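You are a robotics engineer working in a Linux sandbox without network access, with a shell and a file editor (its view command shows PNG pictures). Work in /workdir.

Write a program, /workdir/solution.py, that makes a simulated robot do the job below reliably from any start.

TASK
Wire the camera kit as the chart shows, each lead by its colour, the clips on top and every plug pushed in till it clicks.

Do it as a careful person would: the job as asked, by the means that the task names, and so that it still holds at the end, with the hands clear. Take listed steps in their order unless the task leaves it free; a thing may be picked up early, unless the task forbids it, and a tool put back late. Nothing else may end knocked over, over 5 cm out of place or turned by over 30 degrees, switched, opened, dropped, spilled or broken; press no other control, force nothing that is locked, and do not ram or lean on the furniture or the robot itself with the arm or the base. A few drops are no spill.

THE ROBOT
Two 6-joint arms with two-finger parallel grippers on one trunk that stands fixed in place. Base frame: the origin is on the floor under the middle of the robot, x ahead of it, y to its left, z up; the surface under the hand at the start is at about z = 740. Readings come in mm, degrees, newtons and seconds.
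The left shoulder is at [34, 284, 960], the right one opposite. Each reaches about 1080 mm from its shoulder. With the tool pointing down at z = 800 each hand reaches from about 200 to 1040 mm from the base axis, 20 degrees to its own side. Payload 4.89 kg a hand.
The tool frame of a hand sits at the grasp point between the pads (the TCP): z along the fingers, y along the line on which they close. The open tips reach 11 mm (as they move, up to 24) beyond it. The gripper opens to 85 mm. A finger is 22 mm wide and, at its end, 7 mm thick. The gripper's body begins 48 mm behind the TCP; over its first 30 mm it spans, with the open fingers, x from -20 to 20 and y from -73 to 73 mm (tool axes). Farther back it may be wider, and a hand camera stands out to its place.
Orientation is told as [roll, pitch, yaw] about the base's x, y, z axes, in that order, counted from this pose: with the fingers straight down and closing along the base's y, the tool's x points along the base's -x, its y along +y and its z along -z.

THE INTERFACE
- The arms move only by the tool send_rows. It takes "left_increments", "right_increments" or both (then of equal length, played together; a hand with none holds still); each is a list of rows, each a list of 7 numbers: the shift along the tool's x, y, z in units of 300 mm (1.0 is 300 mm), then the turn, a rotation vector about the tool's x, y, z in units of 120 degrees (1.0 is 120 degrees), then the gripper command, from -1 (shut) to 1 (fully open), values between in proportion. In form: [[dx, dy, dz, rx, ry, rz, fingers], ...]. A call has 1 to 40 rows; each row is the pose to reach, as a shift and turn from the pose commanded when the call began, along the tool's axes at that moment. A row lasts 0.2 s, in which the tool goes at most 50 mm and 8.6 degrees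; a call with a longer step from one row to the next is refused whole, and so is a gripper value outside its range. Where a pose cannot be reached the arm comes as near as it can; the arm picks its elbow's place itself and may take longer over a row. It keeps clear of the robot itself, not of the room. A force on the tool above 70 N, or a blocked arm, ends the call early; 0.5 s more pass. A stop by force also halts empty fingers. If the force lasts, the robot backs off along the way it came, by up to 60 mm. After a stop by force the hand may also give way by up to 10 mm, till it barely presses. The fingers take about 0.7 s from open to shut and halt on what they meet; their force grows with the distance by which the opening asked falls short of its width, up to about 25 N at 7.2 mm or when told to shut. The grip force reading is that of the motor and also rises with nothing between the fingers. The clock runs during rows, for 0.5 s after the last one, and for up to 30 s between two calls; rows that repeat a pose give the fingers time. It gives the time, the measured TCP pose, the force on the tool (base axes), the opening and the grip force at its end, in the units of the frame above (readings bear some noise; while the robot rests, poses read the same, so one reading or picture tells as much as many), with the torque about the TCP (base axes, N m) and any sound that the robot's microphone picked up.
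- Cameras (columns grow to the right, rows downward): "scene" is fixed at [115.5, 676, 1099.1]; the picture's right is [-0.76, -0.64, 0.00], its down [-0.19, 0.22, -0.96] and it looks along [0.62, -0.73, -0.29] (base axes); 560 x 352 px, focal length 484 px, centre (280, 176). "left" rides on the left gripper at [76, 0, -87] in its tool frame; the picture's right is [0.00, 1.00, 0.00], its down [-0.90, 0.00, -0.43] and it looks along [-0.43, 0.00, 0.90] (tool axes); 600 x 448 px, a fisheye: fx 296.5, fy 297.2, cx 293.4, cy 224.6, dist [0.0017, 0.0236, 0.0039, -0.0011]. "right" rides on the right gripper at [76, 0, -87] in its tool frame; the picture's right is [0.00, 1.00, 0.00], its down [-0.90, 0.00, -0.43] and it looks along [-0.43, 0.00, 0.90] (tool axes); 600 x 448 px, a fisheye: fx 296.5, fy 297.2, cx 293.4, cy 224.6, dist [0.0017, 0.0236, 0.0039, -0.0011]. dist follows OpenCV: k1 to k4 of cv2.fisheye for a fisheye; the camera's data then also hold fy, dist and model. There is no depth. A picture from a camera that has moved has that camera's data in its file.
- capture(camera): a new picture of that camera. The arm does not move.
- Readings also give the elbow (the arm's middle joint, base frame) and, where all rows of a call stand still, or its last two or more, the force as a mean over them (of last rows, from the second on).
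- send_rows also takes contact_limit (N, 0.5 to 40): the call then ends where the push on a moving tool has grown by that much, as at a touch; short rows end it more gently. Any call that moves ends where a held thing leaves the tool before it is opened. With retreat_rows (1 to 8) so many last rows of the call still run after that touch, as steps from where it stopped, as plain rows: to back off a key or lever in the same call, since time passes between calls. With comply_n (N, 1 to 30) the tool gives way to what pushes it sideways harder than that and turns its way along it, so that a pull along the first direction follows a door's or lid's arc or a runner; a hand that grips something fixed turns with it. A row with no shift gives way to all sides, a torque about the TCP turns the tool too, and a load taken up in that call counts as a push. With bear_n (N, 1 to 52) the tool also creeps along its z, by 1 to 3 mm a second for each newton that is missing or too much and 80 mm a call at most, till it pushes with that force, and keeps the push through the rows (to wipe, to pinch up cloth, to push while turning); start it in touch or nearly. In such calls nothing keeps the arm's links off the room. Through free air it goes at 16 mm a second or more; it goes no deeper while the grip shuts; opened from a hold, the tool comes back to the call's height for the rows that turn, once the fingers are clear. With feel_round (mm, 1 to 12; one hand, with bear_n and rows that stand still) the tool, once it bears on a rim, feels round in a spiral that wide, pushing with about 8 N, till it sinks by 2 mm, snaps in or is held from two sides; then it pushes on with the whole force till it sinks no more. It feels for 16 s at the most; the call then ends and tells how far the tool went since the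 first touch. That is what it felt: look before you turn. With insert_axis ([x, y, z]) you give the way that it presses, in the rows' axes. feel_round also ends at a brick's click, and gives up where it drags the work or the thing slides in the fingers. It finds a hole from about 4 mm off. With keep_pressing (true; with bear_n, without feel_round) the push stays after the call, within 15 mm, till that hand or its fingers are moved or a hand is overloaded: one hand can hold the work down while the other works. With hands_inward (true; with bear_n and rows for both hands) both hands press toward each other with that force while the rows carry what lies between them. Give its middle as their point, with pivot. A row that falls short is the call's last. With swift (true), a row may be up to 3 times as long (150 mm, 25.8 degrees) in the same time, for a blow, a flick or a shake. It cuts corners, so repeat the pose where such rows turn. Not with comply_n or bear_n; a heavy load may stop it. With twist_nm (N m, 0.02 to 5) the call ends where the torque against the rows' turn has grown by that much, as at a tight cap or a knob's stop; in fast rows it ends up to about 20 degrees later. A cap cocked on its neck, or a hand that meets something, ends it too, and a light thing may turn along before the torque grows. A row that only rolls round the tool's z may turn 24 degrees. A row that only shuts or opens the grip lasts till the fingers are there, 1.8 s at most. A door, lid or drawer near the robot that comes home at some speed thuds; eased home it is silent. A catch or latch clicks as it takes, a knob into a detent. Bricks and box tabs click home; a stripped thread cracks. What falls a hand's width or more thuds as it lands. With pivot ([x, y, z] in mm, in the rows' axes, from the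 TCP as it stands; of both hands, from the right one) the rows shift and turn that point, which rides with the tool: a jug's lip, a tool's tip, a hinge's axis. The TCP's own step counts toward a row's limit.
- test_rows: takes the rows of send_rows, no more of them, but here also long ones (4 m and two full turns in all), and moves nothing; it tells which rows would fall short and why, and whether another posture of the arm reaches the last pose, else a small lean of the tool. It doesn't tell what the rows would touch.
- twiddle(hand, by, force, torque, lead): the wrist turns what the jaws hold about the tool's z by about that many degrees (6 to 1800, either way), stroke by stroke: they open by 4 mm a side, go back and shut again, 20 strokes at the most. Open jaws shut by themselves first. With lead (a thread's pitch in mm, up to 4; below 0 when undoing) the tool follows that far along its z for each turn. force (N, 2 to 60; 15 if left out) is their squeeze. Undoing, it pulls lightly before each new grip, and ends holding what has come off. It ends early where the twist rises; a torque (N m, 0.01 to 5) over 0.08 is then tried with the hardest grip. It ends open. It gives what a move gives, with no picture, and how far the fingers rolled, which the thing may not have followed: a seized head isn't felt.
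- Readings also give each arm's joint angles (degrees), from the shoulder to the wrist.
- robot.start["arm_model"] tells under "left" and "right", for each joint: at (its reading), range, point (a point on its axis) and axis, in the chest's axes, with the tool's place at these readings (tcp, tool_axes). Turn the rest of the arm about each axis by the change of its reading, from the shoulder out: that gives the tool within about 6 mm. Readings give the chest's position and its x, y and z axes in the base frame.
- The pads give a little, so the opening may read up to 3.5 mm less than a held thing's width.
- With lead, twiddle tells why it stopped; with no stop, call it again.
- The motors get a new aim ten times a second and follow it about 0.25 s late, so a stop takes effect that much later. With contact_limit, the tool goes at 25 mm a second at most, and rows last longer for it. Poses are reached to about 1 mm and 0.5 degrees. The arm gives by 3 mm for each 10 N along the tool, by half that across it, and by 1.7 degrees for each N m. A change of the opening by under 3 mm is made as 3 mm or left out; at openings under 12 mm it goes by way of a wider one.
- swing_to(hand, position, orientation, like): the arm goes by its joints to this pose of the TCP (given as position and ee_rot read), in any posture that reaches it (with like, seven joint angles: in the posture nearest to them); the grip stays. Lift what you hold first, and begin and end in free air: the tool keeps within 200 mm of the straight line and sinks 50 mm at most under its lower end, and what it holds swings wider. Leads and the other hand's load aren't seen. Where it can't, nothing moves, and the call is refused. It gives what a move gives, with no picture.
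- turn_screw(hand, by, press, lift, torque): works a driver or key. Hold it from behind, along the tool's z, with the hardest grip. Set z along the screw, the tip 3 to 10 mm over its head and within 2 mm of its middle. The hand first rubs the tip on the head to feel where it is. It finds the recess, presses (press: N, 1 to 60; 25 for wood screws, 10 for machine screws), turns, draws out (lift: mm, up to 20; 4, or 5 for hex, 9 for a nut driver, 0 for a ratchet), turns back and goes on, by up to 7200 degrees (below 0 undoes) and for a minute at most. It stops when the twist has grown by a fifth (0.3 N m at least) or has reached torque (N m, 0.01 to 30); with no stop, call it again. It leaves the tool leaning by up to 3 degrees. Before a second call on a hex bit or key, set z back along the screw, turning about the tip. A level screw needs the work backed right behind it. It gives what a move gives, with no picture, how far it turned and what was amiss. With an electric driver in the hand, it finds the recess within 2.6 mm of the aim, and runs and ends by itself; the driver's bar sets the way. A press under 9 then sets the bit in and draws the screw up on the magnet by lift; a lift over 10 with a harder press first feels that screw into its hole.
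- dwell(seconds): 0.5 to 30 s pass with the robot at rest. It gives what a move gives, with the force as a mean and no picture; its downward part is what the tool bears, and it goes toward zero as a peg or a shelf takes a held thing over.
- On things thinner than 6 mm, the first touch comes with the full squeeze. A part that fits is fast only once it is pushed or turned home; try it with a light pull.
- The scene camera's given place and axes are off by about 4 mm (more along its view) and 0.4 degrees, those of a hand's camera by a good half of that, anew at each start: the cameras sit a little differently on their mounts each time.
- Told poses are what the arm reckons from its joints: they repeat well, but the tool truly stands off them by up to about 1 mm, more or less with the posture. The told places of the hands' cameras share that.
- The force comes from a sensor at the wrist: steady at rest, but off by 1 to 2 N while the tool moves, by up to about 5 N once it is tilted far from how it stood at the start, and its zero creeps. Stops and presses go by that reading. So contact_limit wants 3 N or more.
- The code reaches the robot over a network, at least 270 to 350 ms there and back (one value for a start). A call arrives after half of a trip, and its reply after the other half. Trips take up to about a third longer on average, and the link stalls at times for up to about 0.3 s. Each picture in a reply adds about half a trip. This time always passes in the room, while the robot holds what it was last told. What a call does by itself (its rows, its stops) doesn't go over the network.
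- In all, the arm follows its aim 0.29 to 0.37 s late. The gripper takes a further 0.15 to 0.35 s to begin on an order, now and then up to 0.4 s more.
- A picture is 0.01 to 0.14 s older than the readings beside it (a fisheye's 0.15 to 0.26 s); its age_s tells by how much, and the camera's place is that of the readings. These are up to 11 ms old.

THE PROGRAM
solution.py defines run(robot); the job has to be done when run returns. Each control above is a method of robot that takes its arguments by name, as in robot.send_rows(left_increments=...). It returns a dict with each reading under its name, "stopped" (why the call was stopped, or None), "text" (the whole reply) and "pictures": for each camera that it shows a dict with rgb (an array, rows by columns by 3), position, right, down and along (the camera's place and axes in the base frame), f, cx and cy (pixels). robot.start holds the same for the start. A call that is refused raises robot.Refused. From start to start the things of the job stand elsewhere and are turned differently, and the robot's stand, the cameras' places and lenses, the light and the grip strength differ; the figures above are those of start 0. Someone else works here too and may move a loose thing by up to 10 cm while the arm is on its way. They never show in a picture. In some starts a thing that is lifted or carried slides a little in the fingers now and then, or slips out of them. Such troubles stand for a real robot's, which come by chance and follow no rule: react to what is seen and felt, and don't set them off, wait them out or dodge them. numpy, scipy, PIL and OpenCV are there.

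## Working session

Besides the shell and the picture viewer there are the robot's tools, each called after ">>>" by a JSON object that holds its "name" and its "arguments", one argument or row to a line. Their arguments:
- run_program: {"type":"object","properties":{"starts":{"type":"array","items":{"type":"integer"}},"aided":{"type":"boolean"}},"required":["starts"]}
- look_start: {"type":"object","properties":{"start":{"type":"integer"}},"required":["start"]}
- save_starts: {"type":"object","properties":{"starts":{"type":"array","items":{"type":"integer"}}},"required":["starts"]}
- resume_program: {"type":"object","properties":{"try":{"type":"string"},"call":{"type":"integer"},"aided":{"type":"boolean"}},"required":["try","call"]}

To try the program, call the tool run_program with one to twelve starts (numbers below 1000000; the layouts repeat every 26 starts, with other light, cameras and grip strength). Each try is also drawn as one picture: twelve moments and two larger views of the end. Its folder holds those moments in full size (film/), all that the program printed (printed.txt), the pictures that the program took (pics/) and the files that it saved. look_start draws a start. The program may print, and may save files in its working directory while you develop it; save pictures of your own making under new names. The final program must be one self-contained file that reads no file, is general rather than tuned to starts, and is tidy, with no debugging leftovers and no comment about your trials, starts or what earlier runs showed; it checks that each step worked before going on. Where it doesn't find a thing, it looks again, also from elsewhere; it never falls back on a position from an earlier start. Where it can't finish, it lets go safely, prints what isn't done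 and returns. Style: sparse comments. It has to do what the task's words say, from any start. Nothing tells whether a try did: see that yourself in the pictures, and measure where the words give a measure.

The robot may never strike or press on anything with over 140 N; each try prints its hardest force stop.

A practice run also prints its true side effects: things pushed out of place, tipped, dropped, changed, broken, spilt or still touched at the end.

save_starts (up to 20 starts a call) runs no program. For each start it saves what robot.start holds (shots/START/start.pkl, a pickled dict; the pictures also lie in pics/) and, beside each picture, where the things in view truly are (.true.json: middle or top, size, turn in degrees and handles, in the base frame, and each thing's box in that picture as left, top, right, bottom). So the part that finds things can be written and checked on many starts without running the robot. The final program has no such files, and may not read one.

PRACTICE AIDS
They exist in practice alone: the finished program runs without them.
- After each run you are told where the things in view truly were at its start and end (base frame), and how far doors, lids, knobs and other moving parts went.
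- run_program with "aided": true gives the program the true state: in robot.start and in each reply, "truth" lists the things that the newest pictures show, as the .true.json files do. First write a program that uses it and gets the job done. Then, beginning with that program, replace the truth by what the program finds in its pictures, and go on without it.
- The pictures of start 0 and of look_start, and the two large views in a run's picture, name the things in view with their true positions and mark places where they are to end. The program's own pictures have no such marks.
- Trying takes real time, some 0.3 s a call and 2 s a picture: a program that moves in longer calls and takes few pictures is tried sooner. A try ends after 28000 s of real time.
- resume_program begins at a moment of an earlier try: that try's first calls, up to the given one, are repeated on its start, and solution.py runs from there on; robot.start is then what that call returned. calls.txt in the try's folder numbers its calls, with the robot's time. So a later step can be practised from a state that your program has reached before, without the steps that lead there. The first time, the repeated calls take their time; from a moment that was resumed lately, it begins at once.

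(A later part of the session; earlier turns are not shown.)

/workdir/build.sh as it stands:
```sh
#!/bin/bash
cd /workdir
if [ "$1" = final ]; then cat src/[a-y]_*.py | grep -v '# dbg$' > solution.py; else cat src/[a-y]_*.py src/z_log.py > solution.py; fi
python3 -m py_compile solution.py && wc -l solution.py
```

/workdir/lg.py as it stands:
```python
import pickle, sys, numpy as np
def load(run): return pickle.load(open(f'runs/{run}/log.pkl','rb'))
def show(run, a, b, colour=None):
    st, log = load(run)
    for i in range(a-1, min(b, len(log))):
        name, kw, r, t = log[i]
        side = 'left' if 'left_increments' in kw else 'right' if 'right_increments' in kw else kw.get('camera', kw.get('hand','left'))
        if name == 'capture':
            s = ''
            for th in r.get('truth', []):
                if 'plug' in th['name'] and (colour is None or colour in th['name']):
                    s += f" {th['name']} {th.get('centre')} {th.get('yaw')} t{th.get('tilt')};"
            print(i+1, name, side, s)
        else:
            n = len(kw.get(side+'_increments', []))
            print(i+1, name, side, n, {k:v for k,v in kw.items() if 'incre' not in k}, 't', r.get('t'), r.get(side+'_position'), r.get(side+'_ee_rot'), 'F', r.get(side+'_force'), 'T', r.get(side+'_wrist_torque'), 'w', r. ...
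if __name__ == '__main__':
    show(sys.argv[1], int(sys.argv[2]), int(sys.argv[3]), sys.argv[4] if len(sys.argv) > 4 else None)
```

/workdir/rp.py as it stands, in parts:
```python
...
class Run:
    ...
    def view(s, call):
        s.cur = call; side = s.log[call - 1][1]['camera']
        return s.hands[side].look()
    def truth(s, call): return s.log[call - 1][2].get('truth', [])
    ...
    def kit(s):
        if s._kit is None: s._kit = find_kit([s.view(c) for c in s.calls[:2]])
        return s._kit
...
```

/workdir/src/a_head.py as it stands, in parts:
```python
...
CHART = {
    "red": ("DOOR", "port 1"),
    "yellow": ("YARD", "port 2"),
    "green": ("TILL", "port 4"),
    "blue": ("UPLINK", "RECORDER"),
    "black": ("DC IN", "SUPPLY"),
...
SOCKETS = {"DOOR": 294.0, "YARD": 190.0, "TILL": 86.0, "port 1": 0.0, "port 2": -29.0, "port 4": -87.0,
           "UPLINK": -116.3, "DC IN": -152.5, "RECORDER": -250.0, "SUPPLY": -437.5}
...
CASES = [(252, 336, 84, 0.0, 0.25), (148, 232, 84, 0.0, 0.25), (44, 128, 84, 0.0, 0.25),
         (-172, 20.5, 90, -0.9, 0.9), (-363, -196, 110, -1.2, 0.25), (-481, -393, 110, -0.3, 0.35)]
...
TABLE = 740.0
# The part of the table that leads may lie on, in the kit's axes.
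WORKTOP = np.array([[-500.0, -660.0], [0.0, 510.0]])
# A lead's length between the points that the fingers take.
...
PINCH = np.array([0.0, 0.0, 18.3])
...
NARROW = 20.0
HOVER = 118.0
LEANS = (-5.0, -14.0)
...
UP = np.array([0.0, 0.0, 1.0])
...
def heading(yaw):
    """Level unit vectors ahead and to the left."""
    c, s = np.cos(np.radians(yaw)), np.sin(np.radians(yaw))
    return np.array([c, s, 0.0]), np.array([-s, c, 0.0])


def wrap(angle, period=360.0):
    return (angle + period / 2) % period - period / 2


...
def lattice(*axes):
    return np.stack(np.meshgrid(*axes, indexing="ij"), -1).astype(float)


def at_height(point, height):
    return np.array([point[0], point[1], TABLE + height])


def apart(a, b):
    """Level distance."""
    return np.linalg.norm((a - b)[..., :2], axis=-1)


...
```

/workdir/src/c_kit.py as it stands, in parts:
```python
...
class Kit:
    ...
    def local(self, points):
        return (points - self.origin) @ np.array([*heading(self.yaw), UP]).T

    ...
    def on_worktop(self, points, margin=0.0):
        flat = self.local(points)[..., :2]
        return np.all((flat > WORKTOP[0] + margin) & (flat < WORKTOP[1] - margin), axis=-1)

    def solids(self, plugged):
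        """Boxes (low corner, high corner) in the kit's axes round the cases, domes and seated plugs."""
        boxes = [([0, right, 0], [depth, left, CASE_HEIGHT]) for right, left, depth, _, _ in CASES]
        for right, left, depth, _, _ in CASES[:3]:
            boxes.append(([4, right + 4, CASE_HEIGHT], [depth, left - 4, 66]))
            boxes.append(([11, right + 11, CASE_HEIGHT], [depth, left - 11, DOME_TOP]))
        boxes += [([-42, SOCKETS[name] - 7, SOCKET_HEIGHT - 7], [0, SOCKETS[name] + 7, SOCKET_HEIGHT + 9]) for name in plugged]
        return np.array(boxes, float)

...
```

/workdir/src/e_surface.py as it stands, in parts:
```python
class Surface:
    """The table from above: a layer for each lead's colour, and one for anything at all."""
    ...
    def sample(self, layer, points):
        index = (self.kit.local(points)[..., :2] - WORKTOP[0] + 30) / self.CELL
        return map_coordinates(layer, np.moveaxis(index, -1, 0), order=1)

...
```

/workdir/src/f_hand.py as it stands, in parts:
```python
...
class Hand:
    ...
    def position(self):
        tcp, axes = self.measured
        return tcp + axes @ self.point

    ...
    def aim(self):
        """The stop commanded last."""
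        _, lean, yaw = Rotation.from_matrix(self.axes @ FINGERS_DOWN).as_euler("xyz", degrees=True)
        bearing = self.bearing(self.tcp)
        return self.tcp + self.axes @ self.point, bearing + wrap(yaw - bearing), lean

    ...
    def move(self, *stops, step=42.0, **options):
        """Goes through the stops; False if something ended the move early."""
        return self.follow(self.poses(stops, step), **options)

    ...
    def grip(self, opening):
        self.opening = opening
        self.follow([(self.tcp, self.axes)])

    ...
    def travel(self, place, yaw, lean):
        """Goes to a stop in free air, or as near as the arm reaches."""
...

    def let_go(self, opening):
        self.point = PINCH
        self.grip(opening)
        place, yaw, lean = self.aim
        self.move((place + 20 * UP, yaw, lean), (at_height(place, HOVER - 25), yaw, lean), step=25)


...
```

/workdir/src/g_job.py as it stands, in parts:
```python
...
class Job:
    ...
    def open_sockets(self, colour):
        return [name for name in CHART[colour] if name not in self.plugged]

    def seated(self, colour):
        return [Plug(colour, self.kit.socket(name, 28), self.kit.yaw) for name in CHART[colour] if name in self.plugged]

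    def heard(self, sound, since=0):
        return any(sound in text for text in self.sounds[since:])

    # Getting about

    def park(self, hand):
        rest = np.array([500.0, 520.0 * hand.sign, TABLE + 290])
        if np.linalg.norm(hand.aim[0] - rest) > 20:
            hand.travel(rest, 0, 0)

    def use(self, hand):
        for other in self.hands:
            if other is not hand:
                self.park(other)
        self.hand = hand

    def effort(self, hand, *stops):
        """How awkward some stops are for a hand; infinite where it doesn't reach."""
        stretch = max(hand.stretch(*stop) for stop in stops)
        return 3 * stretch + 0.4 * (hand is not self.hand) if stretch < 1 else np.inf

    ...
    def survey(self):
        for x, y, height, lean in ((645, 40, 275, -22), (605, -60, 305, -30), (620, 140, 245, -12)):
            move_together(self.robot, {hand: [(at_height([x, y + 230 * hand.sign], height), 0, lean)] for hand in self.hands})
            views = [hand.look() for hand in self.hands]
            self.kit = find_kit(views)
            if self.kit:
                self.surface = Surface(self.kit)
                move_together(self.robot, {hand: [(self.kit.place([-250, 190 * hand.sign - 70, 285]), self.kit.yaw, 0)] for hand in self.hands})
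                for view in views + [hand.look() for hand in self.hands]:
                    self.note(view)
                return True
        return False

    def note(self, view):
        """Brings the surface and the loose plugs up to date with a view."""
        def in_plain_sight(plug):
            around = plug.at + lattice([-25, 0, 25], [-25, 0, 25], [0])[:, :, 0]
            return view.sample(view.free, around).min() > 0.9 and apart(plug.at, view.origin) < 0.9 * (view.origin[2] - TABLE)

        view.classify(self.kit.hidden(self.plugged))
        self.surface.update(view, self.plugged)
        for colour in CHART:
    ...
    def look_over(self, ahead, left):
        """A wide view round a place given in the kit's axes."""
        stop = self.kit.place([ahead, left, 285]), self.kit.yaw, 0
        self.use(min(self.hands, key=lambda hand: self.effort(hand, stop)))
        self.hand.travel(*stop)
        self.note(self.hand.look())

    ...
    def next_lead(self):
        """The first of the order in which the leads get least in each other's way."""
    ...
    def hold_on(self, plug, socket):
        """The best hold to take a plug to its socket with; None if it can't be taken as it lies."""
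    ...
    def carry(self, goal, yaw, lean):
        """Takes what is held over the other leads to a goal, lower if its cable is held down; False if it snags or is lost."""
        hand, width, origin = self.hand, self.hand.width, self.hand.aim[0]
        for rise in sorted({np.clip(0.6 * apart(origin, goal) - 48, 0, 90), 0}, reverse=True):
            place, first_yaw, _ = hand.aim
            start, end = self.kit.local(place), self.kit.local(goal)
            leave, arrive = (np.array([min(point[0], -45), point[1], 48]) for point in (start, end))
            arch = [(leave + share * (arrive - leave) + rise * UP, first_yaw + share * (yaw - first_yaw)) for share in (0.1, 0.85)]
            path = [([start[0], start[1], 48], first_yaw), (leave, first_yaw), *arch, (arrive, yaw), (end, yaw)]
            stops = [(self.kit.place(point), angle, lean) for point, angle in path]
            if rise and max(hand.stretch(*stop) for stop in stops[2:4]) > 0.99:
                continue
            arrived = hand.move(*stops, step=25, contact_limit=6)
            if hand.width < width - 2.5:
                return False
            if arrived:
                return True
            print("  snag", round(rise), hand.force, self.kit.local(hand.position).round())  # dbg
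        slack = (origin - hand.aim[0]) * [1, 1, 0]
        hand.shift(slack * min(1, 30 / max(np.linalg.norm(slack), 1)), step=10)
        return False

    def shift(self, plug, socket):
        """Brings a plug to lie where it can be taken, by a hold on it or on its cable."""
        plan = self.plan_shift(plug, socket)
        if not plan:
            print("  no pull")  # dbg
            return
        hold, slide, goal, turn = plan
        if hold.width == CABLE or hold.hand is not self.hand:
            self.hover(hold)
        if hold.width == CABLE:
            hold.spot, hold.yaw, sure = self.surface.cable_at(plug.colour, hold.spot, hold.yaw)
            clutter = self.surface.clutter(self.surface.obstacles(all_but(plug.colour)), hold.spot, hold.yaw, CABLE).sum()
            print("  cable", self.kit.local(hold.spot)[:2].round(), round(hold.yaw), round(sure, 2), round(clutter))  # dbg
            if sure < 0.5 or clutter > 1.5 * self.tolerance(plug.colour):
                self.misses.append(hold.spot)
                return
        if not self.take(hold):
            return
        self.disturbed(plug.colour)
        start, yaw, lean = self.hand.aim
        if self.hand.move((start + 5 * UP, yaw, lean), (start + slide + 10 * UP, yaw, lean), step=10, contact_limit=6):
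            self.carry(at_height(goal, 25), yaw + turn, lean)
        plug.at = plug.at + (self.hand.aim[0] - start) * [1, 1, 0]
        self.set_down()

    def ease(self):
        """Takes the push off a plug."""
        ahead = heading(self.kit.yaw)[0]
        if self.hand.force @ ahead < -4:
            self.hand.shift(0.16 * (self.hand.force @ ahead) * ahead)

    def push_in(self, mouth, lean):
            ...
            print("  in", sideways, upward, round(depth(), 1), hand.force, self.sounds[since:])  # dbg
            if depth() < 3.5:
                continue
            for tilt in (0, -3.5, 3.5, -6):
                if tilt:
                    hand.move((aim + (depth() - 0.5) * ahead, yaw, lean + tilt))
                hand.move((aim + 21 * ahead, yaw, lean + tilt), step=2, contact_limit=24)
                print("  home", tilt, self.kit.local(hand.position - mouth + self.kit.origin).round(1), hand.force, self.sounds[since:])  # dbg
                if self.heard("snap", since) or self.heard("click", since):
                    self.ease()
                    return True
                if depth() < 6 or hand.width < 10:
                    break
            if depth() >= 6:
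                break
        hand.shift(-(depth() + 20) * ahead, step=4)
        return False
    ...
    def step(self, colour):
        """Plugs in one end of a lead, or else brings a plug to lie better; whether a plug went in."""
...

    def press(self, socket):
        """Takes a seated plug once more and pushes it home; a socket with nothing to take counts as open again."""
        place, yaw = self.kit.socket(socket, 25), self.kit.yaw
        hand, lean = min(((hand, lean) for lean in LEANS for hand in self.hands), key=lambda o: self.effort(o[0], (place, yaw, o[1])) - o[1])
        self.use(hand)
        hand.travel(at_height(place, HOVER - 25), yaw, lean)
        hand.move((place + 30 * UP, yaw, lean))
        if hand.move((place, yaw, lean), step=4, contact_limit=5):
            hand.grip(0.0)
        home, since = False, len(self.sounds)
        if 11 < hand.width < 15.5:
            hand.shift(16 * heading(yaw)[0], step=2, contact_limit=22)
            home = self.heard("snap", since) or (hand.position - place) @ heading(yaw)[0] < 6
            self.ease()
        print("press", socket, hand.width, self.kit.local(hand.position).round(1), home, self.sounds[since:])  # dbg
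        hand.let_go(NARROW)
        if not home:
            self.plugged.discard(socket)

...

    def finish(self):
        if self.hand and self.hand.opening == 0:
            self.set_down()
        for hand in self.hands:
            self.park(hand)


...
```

```bash
cd /workdir && sed -n 250,275p src/g_job.py; python3 lg.py 016_start23 126 167 red | cut -c1-330; python3 rp.py 016_start23:108,114,116,128,130,136
```

```text
                yield back, spot, yaw, width, width > CABLE and cables > 10

    def plan_shift(self, plug, socket):
        """The best way to bring a plug to a free place: a hold, a slide out from under things, and the hand's goal and turn."""
        upright = np.clip(self.kit.yaw - unwound(plug, socket), -100, 100)
        costs = {turn: self.place_costs(plug, socket, plug.yaw + turn) for turn in (upright, upright / 2, 0.0)}
        options = []
        for (back, spot, way, width, raised), turn in product(self.spots_along(plug), costs):
            places, cost = costs[turn]
            moves, lengths = places - plug.at, apart(places, plug.at)
            goals = places + Rotation.from_euler("z", turn, degrees=True).apply(spot - plug.at)
            if back <= 55:
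                # The plug follows the hand, but a cable that is pushed back springs out again.
                cost = cost + lengths / (250 if width > CABLE else 120) + 1.2 * ramp(-moves @ heading(plug.yaw)[0], 0, 120)
                cost += abs(upright - turn) / 60
            elif turn == 0:
                cost = cost + 1 + lengths / 120 + 20 * (moves @ (spot - plug.at) < 0.8 * lengths * apart(spot, plug.at))
            else:
                continue
            cost += abs(back) / 80 + 0.4 * raised + sum(1.5 * (apart(spot, missed) < 12) for missed in self.misses)
            cost += sum(20 * (apart(goals, end.at) > LEAD - back - 80) for end in self.seated(plug.colour))
            cost += self.chance.uniform(0, 0.2 * self.setbacks[plug.colour])
            options += [(cost[i], back, spot, way, width, raised, goals[i], turn) for i in np.argsort(cost)[:60:12] if cost[i] < 20]
        for _, back, spot, way, width, raised, goal, turn in sorted(options, key=lambda option: option[0]):
            for yaw, lean in product(sorted((wrap(way), wrap(way + 180)), key=lambda yaw: abs(yaw + turn / 2)), (0, LEANS[1])):
                stops = (at_height(spot, standing(lean)), yaw, lean), (at_height(goal, standing(lean)), yaw + turn, lean)
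126 send_rows left 4 {} t 300.8 [747.1, 95.8, 846.9] [0.7, -0.6, -12.6] F [13.6, 3.6, -9.2] T [0.19, -0.29, 0.06] w 23.7 None | None
127 send_rows left 5 {} t 302.9 [696.1, 44.1, 1041.6] [0.3, 0.0, -0.4] F [0.7, -0.6, -0.6] T [0.08, 0.09, -0.01] w 19.8 pop | None
128 capture left  red plug [865.0, 387.0, 767.0] -80.0 t89; red plug [822.0, 40.0, 749.0] -111.0 t91;
129 send_rows left 5 {} t 306.9 [796.3, 84.3, 876.0] [0.2, -4.9, -12.3] F [0.0, -0.5, 0.1] T [0.05, -0.02, 0.01] w 19.8 None | None
130 capture left  red plug [865.0, 387.0, 767.0] -80.0 t89; red plug [822.0, 40.0, 749.0] -111.0 t91;
131 send_rows left 4 {} t 310.2 [788.2, 86.6, 785.1] [0.2, -5.0, -13.8] F [0.2, -0.2, 0.1] T [0.03, 0.02, 0.01] w 19.5 None | None
132 send_rows left 7 {'contact_limit': 5} t 312.7 [788.4, 86.2, 765.0] [0.1, -5.0, -13.8] F [0.5, -0.4, 0.9] T [0.07, 0.06, 0.01] w 19.5 None | stopped in row 7 (left hand): the force on the tool changed by as much as was asked; the commanded pose now lies on the row's line, as far along as the tool got
133 send_rows left 1 {} t 314.1 [787.8, 86.1, 766.2] [0.2, -5.0, -13.8] F [0.2, -0.3, 0.1] T [0.05, 0.02, 0.01] w 19.5 None | None
134 send_rows left 1 {} t 315.9 [788.0, 87.0, 766.2] [-0.2, -5.5, -13.8] F [0.9, -1.1, 1.8] T [0.04, 0.01, -0.01] w 14.1 None | None
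135 send_rows left 11 {'contact_limit': 6} t 324.6 [827.3, 180.2, 785.3] [0.0, -5.0, -0.1] F [0.1, -0.3, -0.2] T [0.02, 0.01, 0.01] w 14.1 None | None
136 capture left  red plug [865.0, 387.0, 766.0] -80.0 t89; red plug [820.0, 39.0, 748.0] -111.0 t90;
137 send_rows left 2 {} t 326.8 [841.9, 180.1, 787.0] [0.0, -5.0, -0.1] F [0.2, -0.1, -0.9] T [0.0, 0.01, 0.01] w 14.1 None | None
138 send_rows left 8 {'contact_limit': 10} t 329.4 [855.0, 180.0, 786.7] [-0.1, -4.8, -0.1] F [-3.0, -0.9, -1.8] T [-0.03, 0.07, -0.02] w 14.1 None | None
139 send_rows left 7 {'contact_limit': 24} t 331.7 [863.2, 179.7, 786.9] [0.0, -4.2, -0.1] F [-18.4, 0.5, 2.1] T [0.05, 0.22, 0.02] w 14.1 snap | None
140 send_rows left 1 {} t 332.9 [863.1, 179.7, 786.8] [0.0, -4.5, -0.1] F [-10.6, -0.4, 0.8] T [0.04, 0.13, 0.03] w 14.1 None | None
141 send_rows left 1 {} t 335.6 [863.0, 179.7, 786.8] [0.0, -4.6, -0.1] F [0.5, -0.4, -0.4] T [0.03, 0.03, 0.01] w 19.8 None | None
142 send_rows left 3 {} t 337.2 [866.2, 180.4, 851.5] [0.0, -4.8, -0.1] F [0.7, -0.2, -1.0] T [0.04, 0.06, -0.01] w 19.8 None | None
143 send_rows left 5 {} t 339.3 [853.0, 388.5, 850.6] [-0.3, -5.0, -0.1] F [0.2, -0.5, -0.9] T [0.08, -0.03, 0.01] w 19.8 None | None
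144 send_rows left 1 {} t 340.4 [852.2, 387.4, 814.3] [-0.2, -4.9, -0.1] F [0.0, 0.0, 0.3] T [0.0, 0.0, 0.02] w 19.8 None | None
145 send_rows left 8 {'contact_limit': 5} t 343.0 [852.4, 387.8, 783.6] [-0.2, -5.0, -0.1] F [0.1, -0.5, 0.2] T [0.06, -0.01, 0.02] w 19.8 None | None
146 send_rows left 1 {} t 344.7 [852.7, 389.3, 783.7] [0.0, -5.0, 0.1] F [1.0, 3.5, -0.3] T [0.04, 0.05, 0.15] w 14.4 None | None
147 send_rows left 8 {'contact_limit': 22} t 347.0 [856.8, 389.5, 783.4] [0.1, -4.5, -0.1] F [-0.6, 2.2, -0.4] T [0.09, 0.11, 0.03] w 14.1 None | stopped in row 7 (left hand): the force on the tool changed by as much as was asked; the commanded pose now lies on the row's line, as far along as the tool got
148 send_rows left 1 {} t 349.2 [857.2, 387.1, 784.1] [0.0, -5.0, -0.5] F [0.6, 0.0, -0.5] T [0.0, 0.07, -0.01] w 19.8 None | None
149 send_rows left 3 {} t 350.8 [856.9, 387.0, 850.8] [0.0, -5.0, -0.4] F [0.7, 0.1, -0.9] T [0.01, 0.08, 0.0] w 19.8 None | None
150 send_rows left 5 {} t 353.0 [850.7, 178.1, 851.8] [0.0, -5.1, -0.4] F [0.8, -0.2, -0.3] T [0.01, 0.12, 0.0] w 19.8 None | None
151 send_rows left 1 {} t 354.2 [851.7, 179.4, 814.9] [-0.2, -5.2, -0.4] F [0.3, -1.0, -0.1] T [0.14, 0.03, 0.0] w 19.8 None | None
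152 send_rows left 8 {'contact_limit': 5} t 356.8 [851.2, 179.1, 784.4] [-0.2, -5.2, -0.4] F [0.4, 0.0, -0.1] T [-0.01, 0.04, 0.02] w 19.8 None | None
153 send_rows left 1 {} t 358.4 [851.1, 179.4, 784.3] [-0.1, -5.2, 0.1] F [0.4, 0.2, -0.1] T [0.02, 0.06, 0.0] w 14.1 None | None
154 send_rows left 8 {'contact_limit': 22} t 360.3 [851.9, 179.6, 783.5] [0.0, -4.7, 0.0] F [0.2, 0.0, -0.1] T [0.05, 0.14, 0.0] w 14.1 None | stopped in row 6 (left hand): the force on the tool changed by as much as was asked; the commanded pose now lies on the row's line, as far along as the tool got
155 send_rows left 1 {} t 362.4 [851.7, 179.6, 784.6] [0.2, -5.2, 0.0] F [0.7, -0.2, -0.6] T [0.03, 0.08, -0.01] w 19.8 None | None
156 send_rows left 3 {} t 364.0 [851.7, 179.6, 852.1] [0.2, -5.2, 0.0] F [0.9, -0.3, -0.5] T [0.02, 0.11, -0.03] w 19.8 None | None
157 send_rows left 3 {} t 365.6 [850.7, 93.2, 852.0] [0.0, -5.3, -0.4] F [0.2, 0.3, -0.1] T [-0.03, 0.03, -0.01] w 19.8 None | None
158 send_rows left 1 {} t 366.8 [851.2, 93.5, 814.5] [0.1, -5.2, -0.2] F [0.8, -0.2, -0.3] T [0.03, 0.09, 0.02] w 19.8 None | None
159 send_rows left 8 {'contact_limit': 5} t 369.4 [851.2, 93.6, 783.6] [0.1, -5.2, -0.2] F [0.8, -0.4, -0.4] T [0.06, 0.1, 0.02] w 19.8 None | None
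160 send_rows left 1 {} t 371.0 [851.2, 93.6, 783.6] [0.1, -5.2, -0.2] F [0.4, -0.5, -0.3] T [0.08, 0.04, 0.02] w 0.0 None | None
161 send_rows left 1 {} t 372.6 [851.2, 93.6, 783.6] [0.1, -5.2, -0.2] F [0.9, -0.6, 0.0] T [0.1, 0.11, 0.02] w 19.8 None | None
162 send_rows left 3 {} t 374.2 [850.9, 93.9, 851.3] [0.1, -5.2, -0.2] F [0.3, -0.2, -0.9] T [0.03, 0.01, 0.0] w 19.8 None | None
163 send_rows left 3 {} t 375.8 [850.1, 6.4, 851.4] [0.2, -5.2, -0.3] F [0.5, -0.3, -0.4] T [0.02, 0.06, 0.01] w 19.8 None | None
164 send_rows left 1 {} t 376.9 [850.5, 6.7, 815.2] [0.0, -4.7, -0.2] F [0.4, -0.4, -0.5] T [0.06, 0.03, 0.01] w 19.8 None | None
165 send_rows left 8 {'contact_limit': 5} t 379.8 [850.6, 6.4, 788.0] [-0.1, -4.7, -0.3] F [-0.1, -0.4, 1.2] T [0.04, 0.08, 0.01] w 19.8 None | stopped in row 8 (left hand): the force on the tool changed by as much as was asked; the commanded pose now lies on the row's line, as far along as the tool got
166 send_rows left 1 {} t 380.9 [850.6, 6.4, 788.1] [-0.1, -4.8, -0.3] F [0.3, -0.5, 1.0] T [0.06, 0.09, 0.02] w 19.8 None | None
167 send_rows left 3 {} t 382.5 [850.4, 6.5, 850.5] [-0.1, -4.9, -0.2] F [0.8, -0.6, -1.1] T [0.07, 0.08, -0.02] w 19.8 None | NoneTraceback (most recent call last):
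  File "/workdir/rp.py", line 41, in <module>
    ims.append(rgb(r.files[int(c)])[::-1, ::-1]); lab.append(f'{n} {c}')
                   ~~~~~~~^^^^^^^^
KeyError: 108
```

View /workdir/v/s.png

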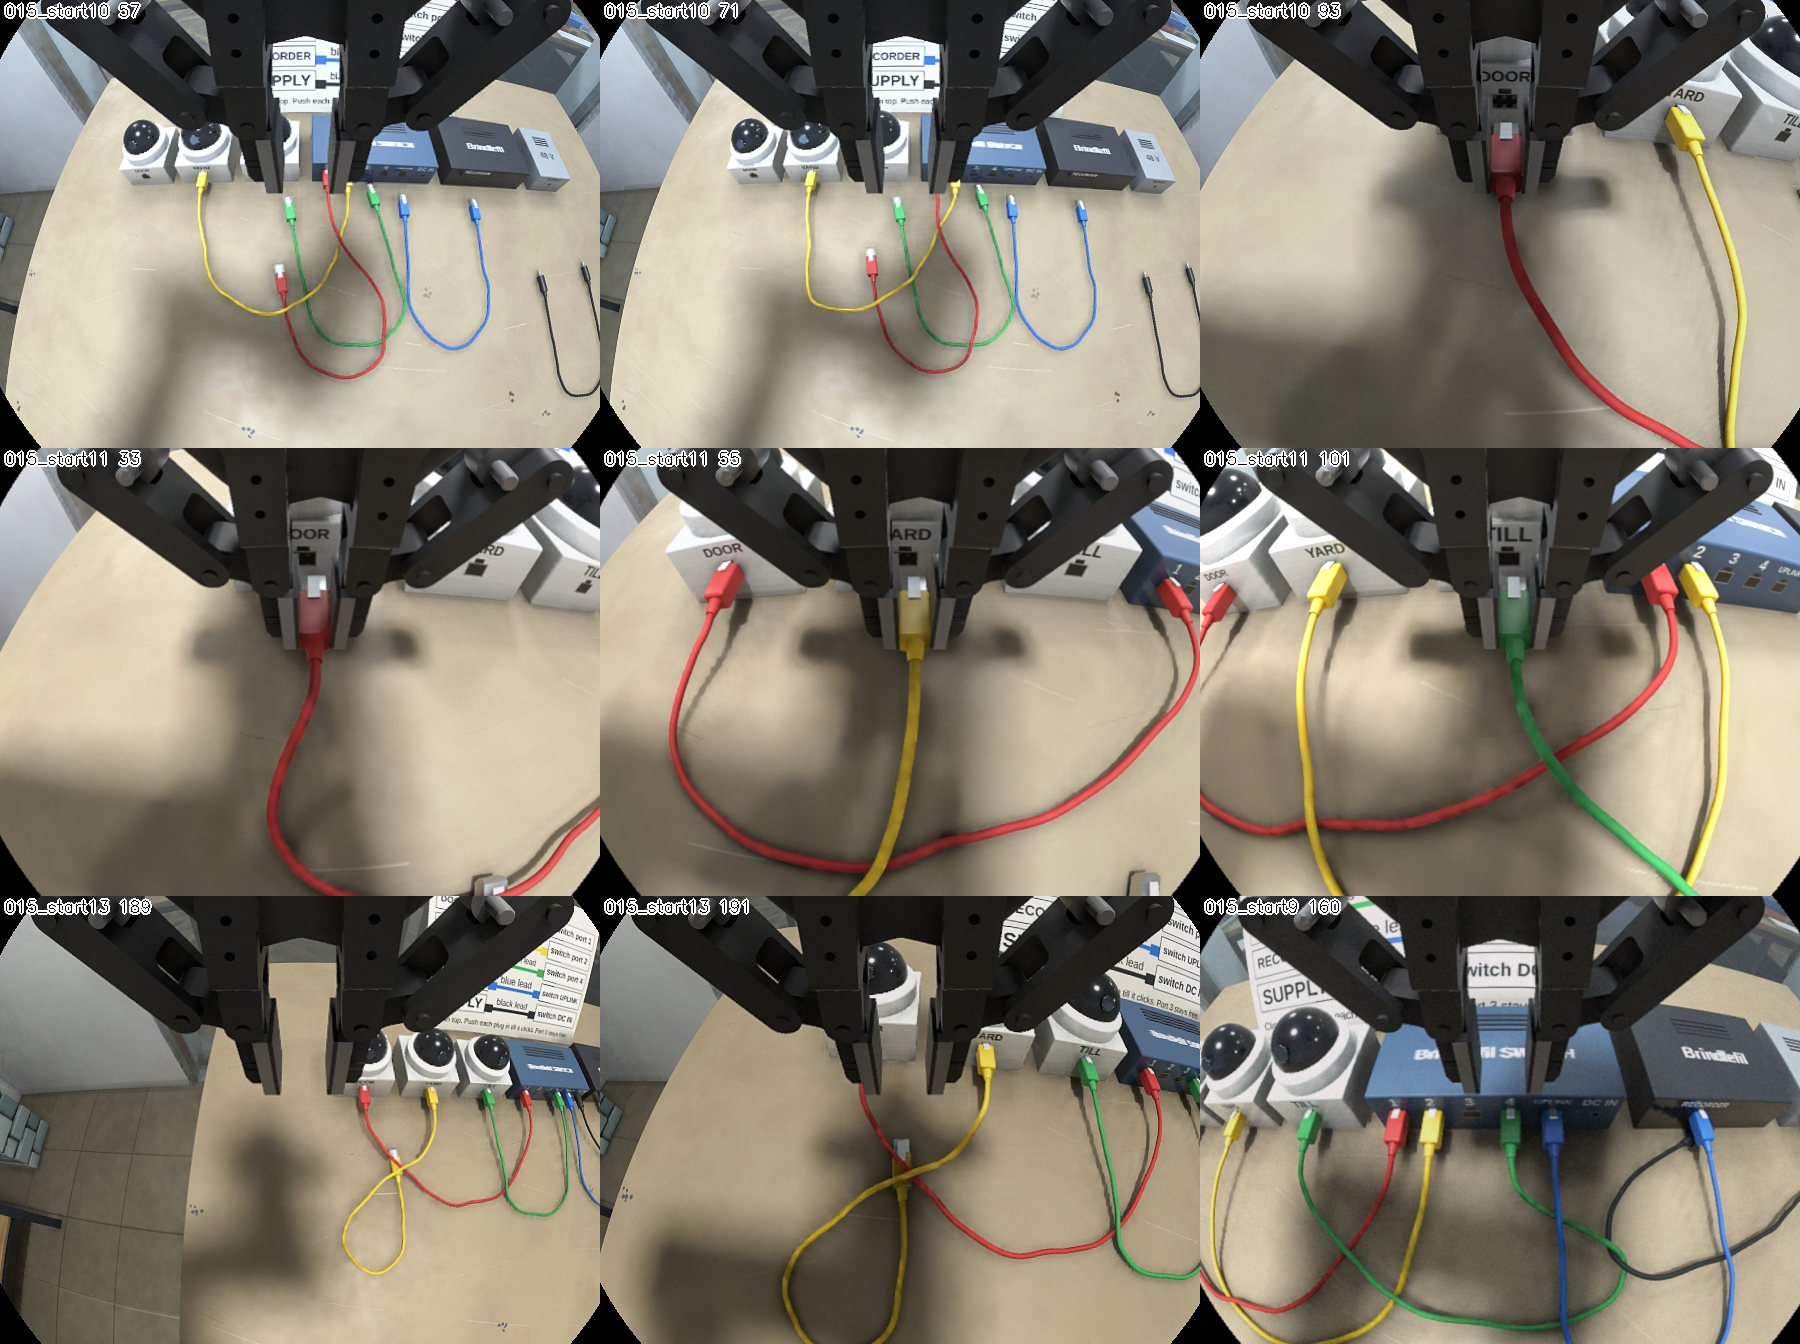

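```bash
cd /workdir && python3 lg.py 016_start23 116 128 green | cut -c1-330; python3 rp.py 016_start23:114,116,118,128
```

```text
116 capture left  green plug [825.0, 75.0, 746.0] -103.0 t90; green plug [869.0, 8.0, 766.0] -90.0 t89;
117 send_rows left 2 {} t 283.9 [786.6, 85.0, 876.4] [0.2, -0.1, -12.5] F [0.4, 0.1, 0.3] T [0.0, 0.04, -0.01] w 19.8 None | None
118 capture left  green plug [825.0, 75.0, 746.0] -103.0 t90; green plug [869.0, 8.0, 766.0] -90.0 t89;
119 send_rows left 4 {} t 287.3 [777.0, 86.7, 784.4] [0.2, 0.0, -12.5] F [0.5, 0.0, 0.3] T [0.01, 0.05, 0.02] w 12.8 None | None
120 send_rows left 7 {'contact_limit': 5} t 289.8 [777.2, 86.8, 764.4] [0.2, 0.0, -12.5] F [0.2, 0.0, 1.1] T [0.03, 0.01, 0.01] w 12.8 None | stopped in row 7 (left hand): the force on the tool changed by as much as was asked; the commanded pose now lies on the row's line, as far along as the tool got
121 send_rows left 1 {} t 290.9 [776.1, 86.5, 765.4] [-0.4, 0.0, -13.0] F [0.5, 0.5, -0.2] T [-0.02, 0.01, 0.01] w 12.8 None | None
122 send_rows left 1 {} t 292.5 [776.1, 86.5, 765.3] [-0.3, 0.0, -12.9] F [0.0, 0.0, -0.4] T [0.03, -0.01, -0.01] w 3.8 None | None
123 send_rows left 6 {'contact_limit': 6} t 295.4 [743.4, 94.8, 774.6] [-0.2, 0.0, -12.8] F [1.7, 1.1, -0.3] T [0.02, -0.05, 0.01] w 3.8 None | stopped in row 6 (left hand): the force on the tool changed by as much as was asked; the commanded pose now lies on the row's line, as far along as the tool got
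124 send_rows left 3 {'contact_limit': 4} t 297.2 [744.0, 94.4, 764.8] [0.2, 0.0, -12.8] F [2.3, 1.4, 1.1] T [0.03, -0.06, 0.03] w 3.8 None | None
125 send_rows left 1 {} t 299.0 [744.5, 94.9, 764.5] [0.4, -0.3, -12.7] F [4.5, 2.3, -0.1] T [0.05, 0.03, 0.04] w 24.3 None | None
126 send_rows left 4 {} t 300.8 [747.1, 95.8, 846.9] [0.7, -0.6, -12.6] F [13.6, 3.6, -9.2] T [0.19, -0.29, 0.06] w 23.7 None | None
127 send_rows left 5 {} t 302.9 [696.1, 44.1, 1041.6] [0.3, 0.0, -0.4] F [0.7, -0.6, -0.6] T [0.08, 0.09, -0.01] w 19.8 pop | None
128 capture left  green plug [795.0, 85.0, 746.0] -103.0 t90; green plug [868.0, 8.0, 767.0] -90.0 t88;
```

View /workdir/v/s.png

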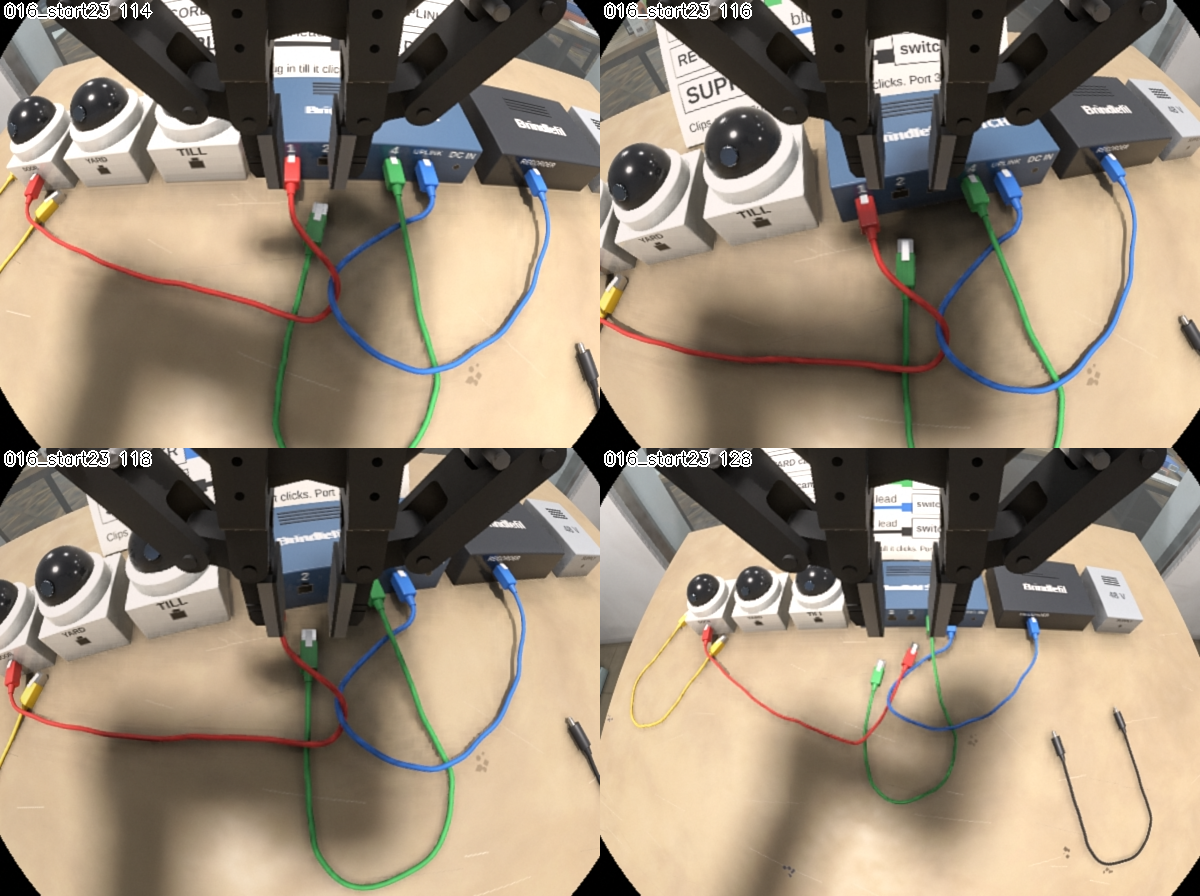

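```bash
cd /workdir && python3 - <<'E'
import pickle,glob,numpy as np
for d in sorted(glob.glob('runs/01[3-6]_start*'), key=lambda d:int(d.split('start')[1])):
    try: st,log=pickle.load(open(d+'/log.pkl','rb'))
    except Exception as e: continue
    def plugs(t): return [(th['name'].split()[0],np.array(th['centre'][:2])) for th in t if 'plug' in th['name']]
    a=plugs(st.get('truth',[]))
    caps=[x[2].get('truth',[]) for x in log if x[0]=='capture']
    b=sum((plugs(c) for c in caps[:4]),[])
    mv={}
    for n,p in b:
        ds=[np.linalg.norm(p-q) for m,q in a if m==n]
        if len(ds)==2 and min(ds)>8: mv[n]=round(min(ds))
    xs=[(n,p.tolist()) for n,p in b]
    far=max(xs,key=lambda t:t[1][0]) if xs else None
    face=[th['centre'][0] for th in caps[0] if 'switch' in th['name']]
    print(d[5:],len(a),mv,far,face)
E
python3 lg.py 016_start23 1 12 yellow | grep capture | cut -c1-200
```

```text
016_start3 10 {} ('green', [765.0, 2.0]) []
015_start3 10 {} ('green', [765.0, 2.0]) []
014_start4 10 {} ('red', [802.0, 0.0]) []
015_start5 10 {} ('black', [832.0, -491.0]) []
015_start6 10 {} ('red', [743.0, 111.0]) []
016_start6 10 {} ('red', [743.0, 111.0]) []
015_start7 10 {} ('green', [851.0, 64.0]) []
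015_start8 10 {} ('blue', [803.0, -252.0]) []
014_start8 10 {} ('blue', [803.0, -252.0]) []
015_start9 10 {} ('yellow', [848.0, 292.0]) []
015_start10 10 {} ('green', [799.0, -26.0]) []
015_start11 10 {} ('green', [818.0, -184.0]) []
015_start12 10 {} ('red', [859.0, 120.0]) []
015_start13 10 {} ('green', [801.0, 89.0]) []
015_start14 10 {} ('yellow', [794.0, 241.0]) []
015_start15 10 {} ('black', [841.0, -361.0]) []
016_start16 10 {} ('blue', [793.0, -202.0]) []
016_start17 10 {} ('green', [799.0, 135.0]) []
016_start18 10 {} ('green', [732.0, -132.0]) []
016_start19 10 {} ('red', [794.0, 303.0]) []
016_start20 10 {} ('yellow', [829.0, 433.0]) []
016_start21 10 {} ('green', [843.0, 43.0]) []
016_start22 10 {} ('yellow', [716.0, 282.0]) []
016_start23 10 {} ('yellow', [919.0, 480.0]) []
016_start24 10 {} ('yellow', [796.0, 110.0]) []
016_start25 10 {} ('green', [829.0, -89.0]) []
2 capture left  yellow plug [919.0, 480.0, 746.0] -123.0 t90; yellow plug [850.0, 372.0, 746.0] -123.0 t90;
3 capture right  yellow plug [919.0, 480.0, 746.0] -123.0 t90; yellow plug [850.0, 372.0, 746.0] -123.0 t90;
5 capture left  yellow plug [919.0, 480.0, 746.0] -123.0 t90; yellow plug [850.0, 372.0, 746.0] -123.0 t90;
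6 capture right  yellow plug [919.0, 480.0, 746.0] -123.0 t90; yellow plug [850.0, 372.0, 746.0] -123.0 t90;
9 capture left  yellow plug [919.0, 480.0, 746.0] -123.0 t90; yellow plug [850.0, 372.0, 746.0] -123.0 t90;
11 capture left  yellow plug [919.0, 480.0, 746.0] -123.0 t90; yellow plug [850.0, 372.0, 746.0] -123.0 t90;
```

```bash
cd /workdir && python3 - <<'E'
import pickle,glob,numpy as np
free=[];opened=[];risen=[]
for d in sorted(glob.glob('runs/01[5-6]_start*')):
    st,log=pickle.load(open(d+'/log.pkl','rb'))
    prevw={'left':85,'right':85}; state=None
    for i,(n,kw,r,t) in enumerate(log):
        if n!='send_rows' or len([k for k in kw if 'incre' in k])!=1: continue
        s='left' if 'left_increments' in kw else 'right'
        F=np.array(r[s+'_force']); w=r[s+'_gripper_width']; z=r[s+'_position'][2]
        if state==s: risen.append((np.linalg.norm(F[:2]),F[2],d[5:],i+1)); state=None
        elif w>prevw[s]+3 and prevw[s]<16 and len(kw[s+'_increments'])==1: opened.append((np.linalg.norm(F[:2]),z,d[5:],i+1)); state=s
        elif z>870: free.append(np.linalg.norm(F[:2]))
        prevw[s]=w
print(np.percentile(free,[50,90,99,100]).round(1))
print(len(opened),[ (round(a,1),round(b),c,e) for a,b,c,e in sorted(opened)[::-1][:14]])
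print([ (round(a,1),round(b,1),c,e) for a,b,c,e in sorted(risen)[::-1][:10]])
E
```

```text
[0.6 1.2 2.  3.1]
313 [(np.float64(5.1), 764, '016_start23', 125), (np.float64(3.9), 785, '015_start8', 136), (np.float64(3.7), 786, '016_start6', 56), (np.float64(3.4), 784, '016_start23', 426), (np.float64(3.3), 786, '016_start17', 157), (np.float64(3.1), 787, '015_start14', 54), (np.float64(3.0), 786, '015_start10', 54), (np.float64(3.0), 786, '015_start5', 96), (np.float64(2.9), 786, '016_start19', 125), (np.float64(2.4), 786, '015_start9', 56), (np.float64(2.4), 786, '016_start20', 152), (np.float64(2.4), 781, '016_start24', 229), (np.float64(2.2), 786, '015_start15', 102), (np.float64(2.1), 786, '016_start18', 54)]
[(np.float64(14.1), np.float64(-9.2), '016_start23', 126), (np.float64(2.1), np.float64(-0.8), '015_start7', 106), (np.float64(1.8), np.float64(-0.6), '015_start6', 344), (np.float64(1.7), np.float64(0.4), '016_start6', 101), (np.float64(1.6), np.float64(-0.9), '015_start6', 357), (np.float64(1.6), np.float64(-0.8), '015_start7', 73), (np.float64(1.6), np.float64(-0.7), '016_start6', 73), (np.float64(1.5), np.float64(-0.5), '015_start9', 172), (np.float64(1.5), np.float64(-1.0), '016_start23', 298), (np.float64(1.5), np.float64(-0.7), '015_start7', 122)]
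```

```bash
cd /workdir && cp -r src old/src_v3 && python3 - <<'E'
import re
def sub(f,a,b):
    t=open(f).read(); assert t.count(a)==1,(f,a,t.count(a)); open(f,'w').write(t.replace(a,b))
sub('src/a_head.py','[0.0, 510.0]])','[70.0, 510.0]])')
sub('src/c_kit.py','''        flat = self.local(points)[..., :2]
        return np.all((flat > WORKTOP[0] + margin) & (flat < WORKTOP[1] - margin), axis=-1)
''','''        flat = self.local(points)[..., :2]
        in_the_row = (flat[..., 0] > -margin) & (flat[..., 1] > CASES[-1][0] - 15) & (flat[..., 1] < CASES[0][1] + 15)
        return np.all((flat > WORKTOP[0] + margin) & (flat < WORKTOP[1] - margin), axis=-1) & ~in_the_row
''')
sub('src/f_hand.py','''    def let_go(self, opening):
        self.point = PINCH
        self.grip(opening)
        place, yaw, lean = self.aim
        self.move((place + 20 * UP, yaw, lean), (at_height(place, HOVER - 25), yaw, lean), step=25)
''','''    def back_toward(self, place, length):
        """Slackens a cable that has snagged on the way from a place."""
        way = (place - self.aim[0]) * [1, 1, 0]
        self.shift(way * min(1, length / max(np.linalg.norm(way), 1)), step=10)

    def let_go(self, opening):
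        """Opens the fingers and lifts them clear, giving way to a cable that is taut round them."""
        self.point = PINCH
        self.grip(opening)
        for height in (self.aim[0][2] - TABLE + 35, HOVER - 25):
            place, yaw, lean = self.aim
            self.move((at_height(place, height), yaw, lean), step=20)
            for _ in range(3):
                pull = self.force * [1, 1, 0]
                if np.linalg.norm(pull) > 3.5:
                    print("  hooked", self.force, round(height))  # dbg
                    self.shift(20 * pull / np.linalg.norm(pull), step=5, contact_limit=8)
''')
sub('src/g_job.py','''        slack = (origin - hand.aim[0]) * [1, 1, 0]
        hand.shift(slack * min(1, 30 / max(np.linalg.norm(slack), 1)), step=10)
        return False
''','''        hand.back_toward(origin, 30)
        return False
''')
sub('src/g_job.py','''            self.carry(at_height(goal, 25), yaw + turn, lean)
''','''            self.carry(at_height(goal, 25), yaw + turn, lean)
        else:
            print("  pull stopped", self.hand.force)  # dbg
            self.hand.back_toward(start, 10)
''')
sub('src/g_job.py','''            return False
        hold = self.hold_on(plug, socket)
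        print("  close"''','''            return False
        for name in self.open_sockets(colour):
            if self.kit.encloses(name, plug):
                print("  is in", name)  # dbg
                self.plugged.add(name)
                self.loose[colour].remove(plug)
                self.press(name, seen=True)
                return name in self.plugged
        hold = self.hold_on(plug, socket)
        print("  close"''')
sub('src/c_kit.py','''    def solids(self, plugged):''','''    def encloses(self, name, plug):
        """Whether a plug's nose is within a socket."""
        ahead, left, _ = self.local(plug.at)
        return plug.fresh and ahead > -22 and abs(left - SOCKETS[name]) < 6 and abs(wrap(plug.yaw - self.yaw)) < 12

    def solids(self, plugged):''')
t=open('src/g_job.py').read()
a=t.index('    def press(self, socket):'); b=t.index('    def finish(self):')
t=t[:a]+'''    def press(self, socket, seen):
        """Takes a seated plug once more and pushes it home; whether it had come loose.

        Where the fingers can't get at the socket, it goes by whether the lead was seen in it.
        """
        place, yaw = self.kit.socket(socket, 25), self.kit.yaw
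        hand, lean = min(((hand, lean) for lean in LEANS for hand in self.hands), key=lambda o: self.effort(o[0], (place, yaw, o[1])) - o[1])
        self.use(hand)
        hand.travel(at_height(place, HOVER - 25), yaw, lean)
        hand.move((place + 30 * UP, yaw, lean))
        hand.move((place, yaw, lean), step=4, contact_limit=5)
        home, since = seen, len(self.sounds)
        if hand.position[2] < place[2] + 7:
            hand.grip(0.0)
            home = hand.width > 11
            if home:
                hand.shift(16 * heading(yaw)[0], step=2, contact_limit=22)
                home = self.clicked(since) or (hand.position - place) @ heading(yaw)[0] < 6
                self.ease()
        print("press", socket, hand.width, self.kit.local(hand.position).round(1), home, self.sounds[since:])  # dbg
        hand.let_go(NARROW)
        if not home:
            self.plugged.discard(socket)
        return not home or self.clicked(since)

    def in_doubt(self):
        """The sockets that a fresh look doesn't show their lead coming out of."""
        self.surface.sharpness[:] = 0
        for left in sorted((150, -270), key=lambda left: apart(self.kit.place([0, left, 0]), self.hand.tcp)):
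            self.look_over(-110, left)
        before = lattice(np.arange(-62, -47, 2), np.arange(-9, 10), [0])[:, :, 0]
        return [name for colour, sockets in CHART.items() for name in sockets if name in self.plugged
                and self.surface.sample(self.surface.layers[colour], self.kit.socket(name) + before).max(1).mean() < 0.3]

    def check(self):
        """Tries the plugs that are in doubt, and the others too till every pop that was heard is accounted for."""
        pops = sum(text.count("pop") for text in self.sounds)
        self.sounds.clear()
        doubts = self.in_doubt()
        for socket in doubts + [name for name in SOCKETS if name in self.plugged and name not in doubts]:
            if socket in doubts or pops > 0:
                pops -= self.press(socket, seen=socket not in doubts)

    def work(self):
        for _ in range(60):
            if len(self.plugged) < len(SOCKETS) and not self.heard("pop"):
                self.lead = self.next_lead()
                self.setbacks[self.lead] = 0 if self.step(self.lead) else self.setbacks[self.lead] + 1
            else:
                self.check()
                if len(self.plugged) == len(SOCKETS) and not self.heard("pop"):
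                    return

'''+t[b:]
t=t.replace('''if self.heard("snap", since) or self.heard("click", since):''','''if self.clicked(since):''')
t=t.replace('''    # Getting about
''','''    def clicked(self, since):
        return self.heard("snap", since) or self.heard("click", since)

    # Getting about
''')
open('src/g_job.py','w').write(t)
E
grep -n "WORKTOP" src/*.py; ./build.sh; cat t13.py | head -40
```

```text
src/a_head.py:35:WORKTOP = np.array([[-500.0, -660.0], [70.0, 510.0]])
src/c_kit.py:19:        return np.all((flat > WORKTOP[0] + margin) & (flat < WORKTOP[1] - margin), axis=-1) & ~in_the_row
src/e_surface.py:8:        ahead, left = (np.arange(low - 30, high + 30, self.CELL) for low, high in WORKTOP.T)
src/e_surface.py:31:        index = (self.kit.local(points)[..., :2] - WORKTOP[0] + 30) / self.CELL
1403 solution.py
"""Offline: plan a shift for every loose plug after some captures."""
from rp import *
import sys, time
for a in sys.argv[1:]:
    n,_,cs=a.partition(':'); r=Run(n); r.Refused=Exception; job=Job(r); job.kit=r.kit; job.surface=Surface(job.kit)
    for c in ([int(x) for x in cs.split(',')] if cs else r.calls[:4]): job.note(r.view(c))
    for colour in CHART:
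        for p,s in job.pair_up(colour, job.loose[colour]):
            t=time.time(); job.plan_shift(p,s); job.viewpoint(p.at,p.yaw); print('    ',s,job.kit.local(p.at).round(), round(time.time()-t,1))
```

```bash
cd /workdir && cat > t14.py <<'E'
"""Offline: survey detections against the truth."""
from rp import *
import sys
from multiprocessing import Pool
def one(n):
    r=Run(n); r.Refused=Exception; job=Job(r); job.kit=r.kit; job.surface=Surface(job.kit)
    for c in r.calls[:4]: job.note(r.view(c))
    T=[(th['name'].split()[0],np.array(th['centre'])) for th in r.start['truth'] if 'plug' in th['name']]
    out=[]
    for colour in CHART:
        for p in job.loose[colour]:
            d=min(apart(p.at,q) for m,q in T if m==colour)
            if d>22: out.append(('false',colour,job.kit.local(p.at)[:2].round().tolist(),round(p.score,2)))
        for m,q in T:
            if m==colour and not any(apart(p.at,q)<22 for p in job.loose[colour]): out.append(('miss',colour,job.kit.local(q)[:2].round().tolist()))
    return n,out
if __name__=='__main__':
    names=[d[5:] for a in sys.argv[1:] for d in sorted(glob.glob('runs/'+a+'*'))]
    with Pool(6) as P:
        for n,o in P.imap(one,names): print(n,o)
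E
nproc; timeout 550 python3 t14.py 015 016
```

```text
2
015_start10 []
015_start11 []
015_start12 [('miss', 'green', [-90.0, 11.0])]
015_start13 []
015_start14 []
015_start15 [('miss', 'red', [-163.0, -42.0])]
015_start3 []
015_start5 []
015_start6 []
015_start7 []
015_start8 []
015_start9 []
016_start16 []
016_start17 [('miss', 'green', [-72.0, -82.0])]
016_start18 []
016_start19 []
016_start20 []
016_start21 []
016_start22 []
016_start23 []
016_start24 []
016_start25 []
016_start3 []
016_start6 []
```

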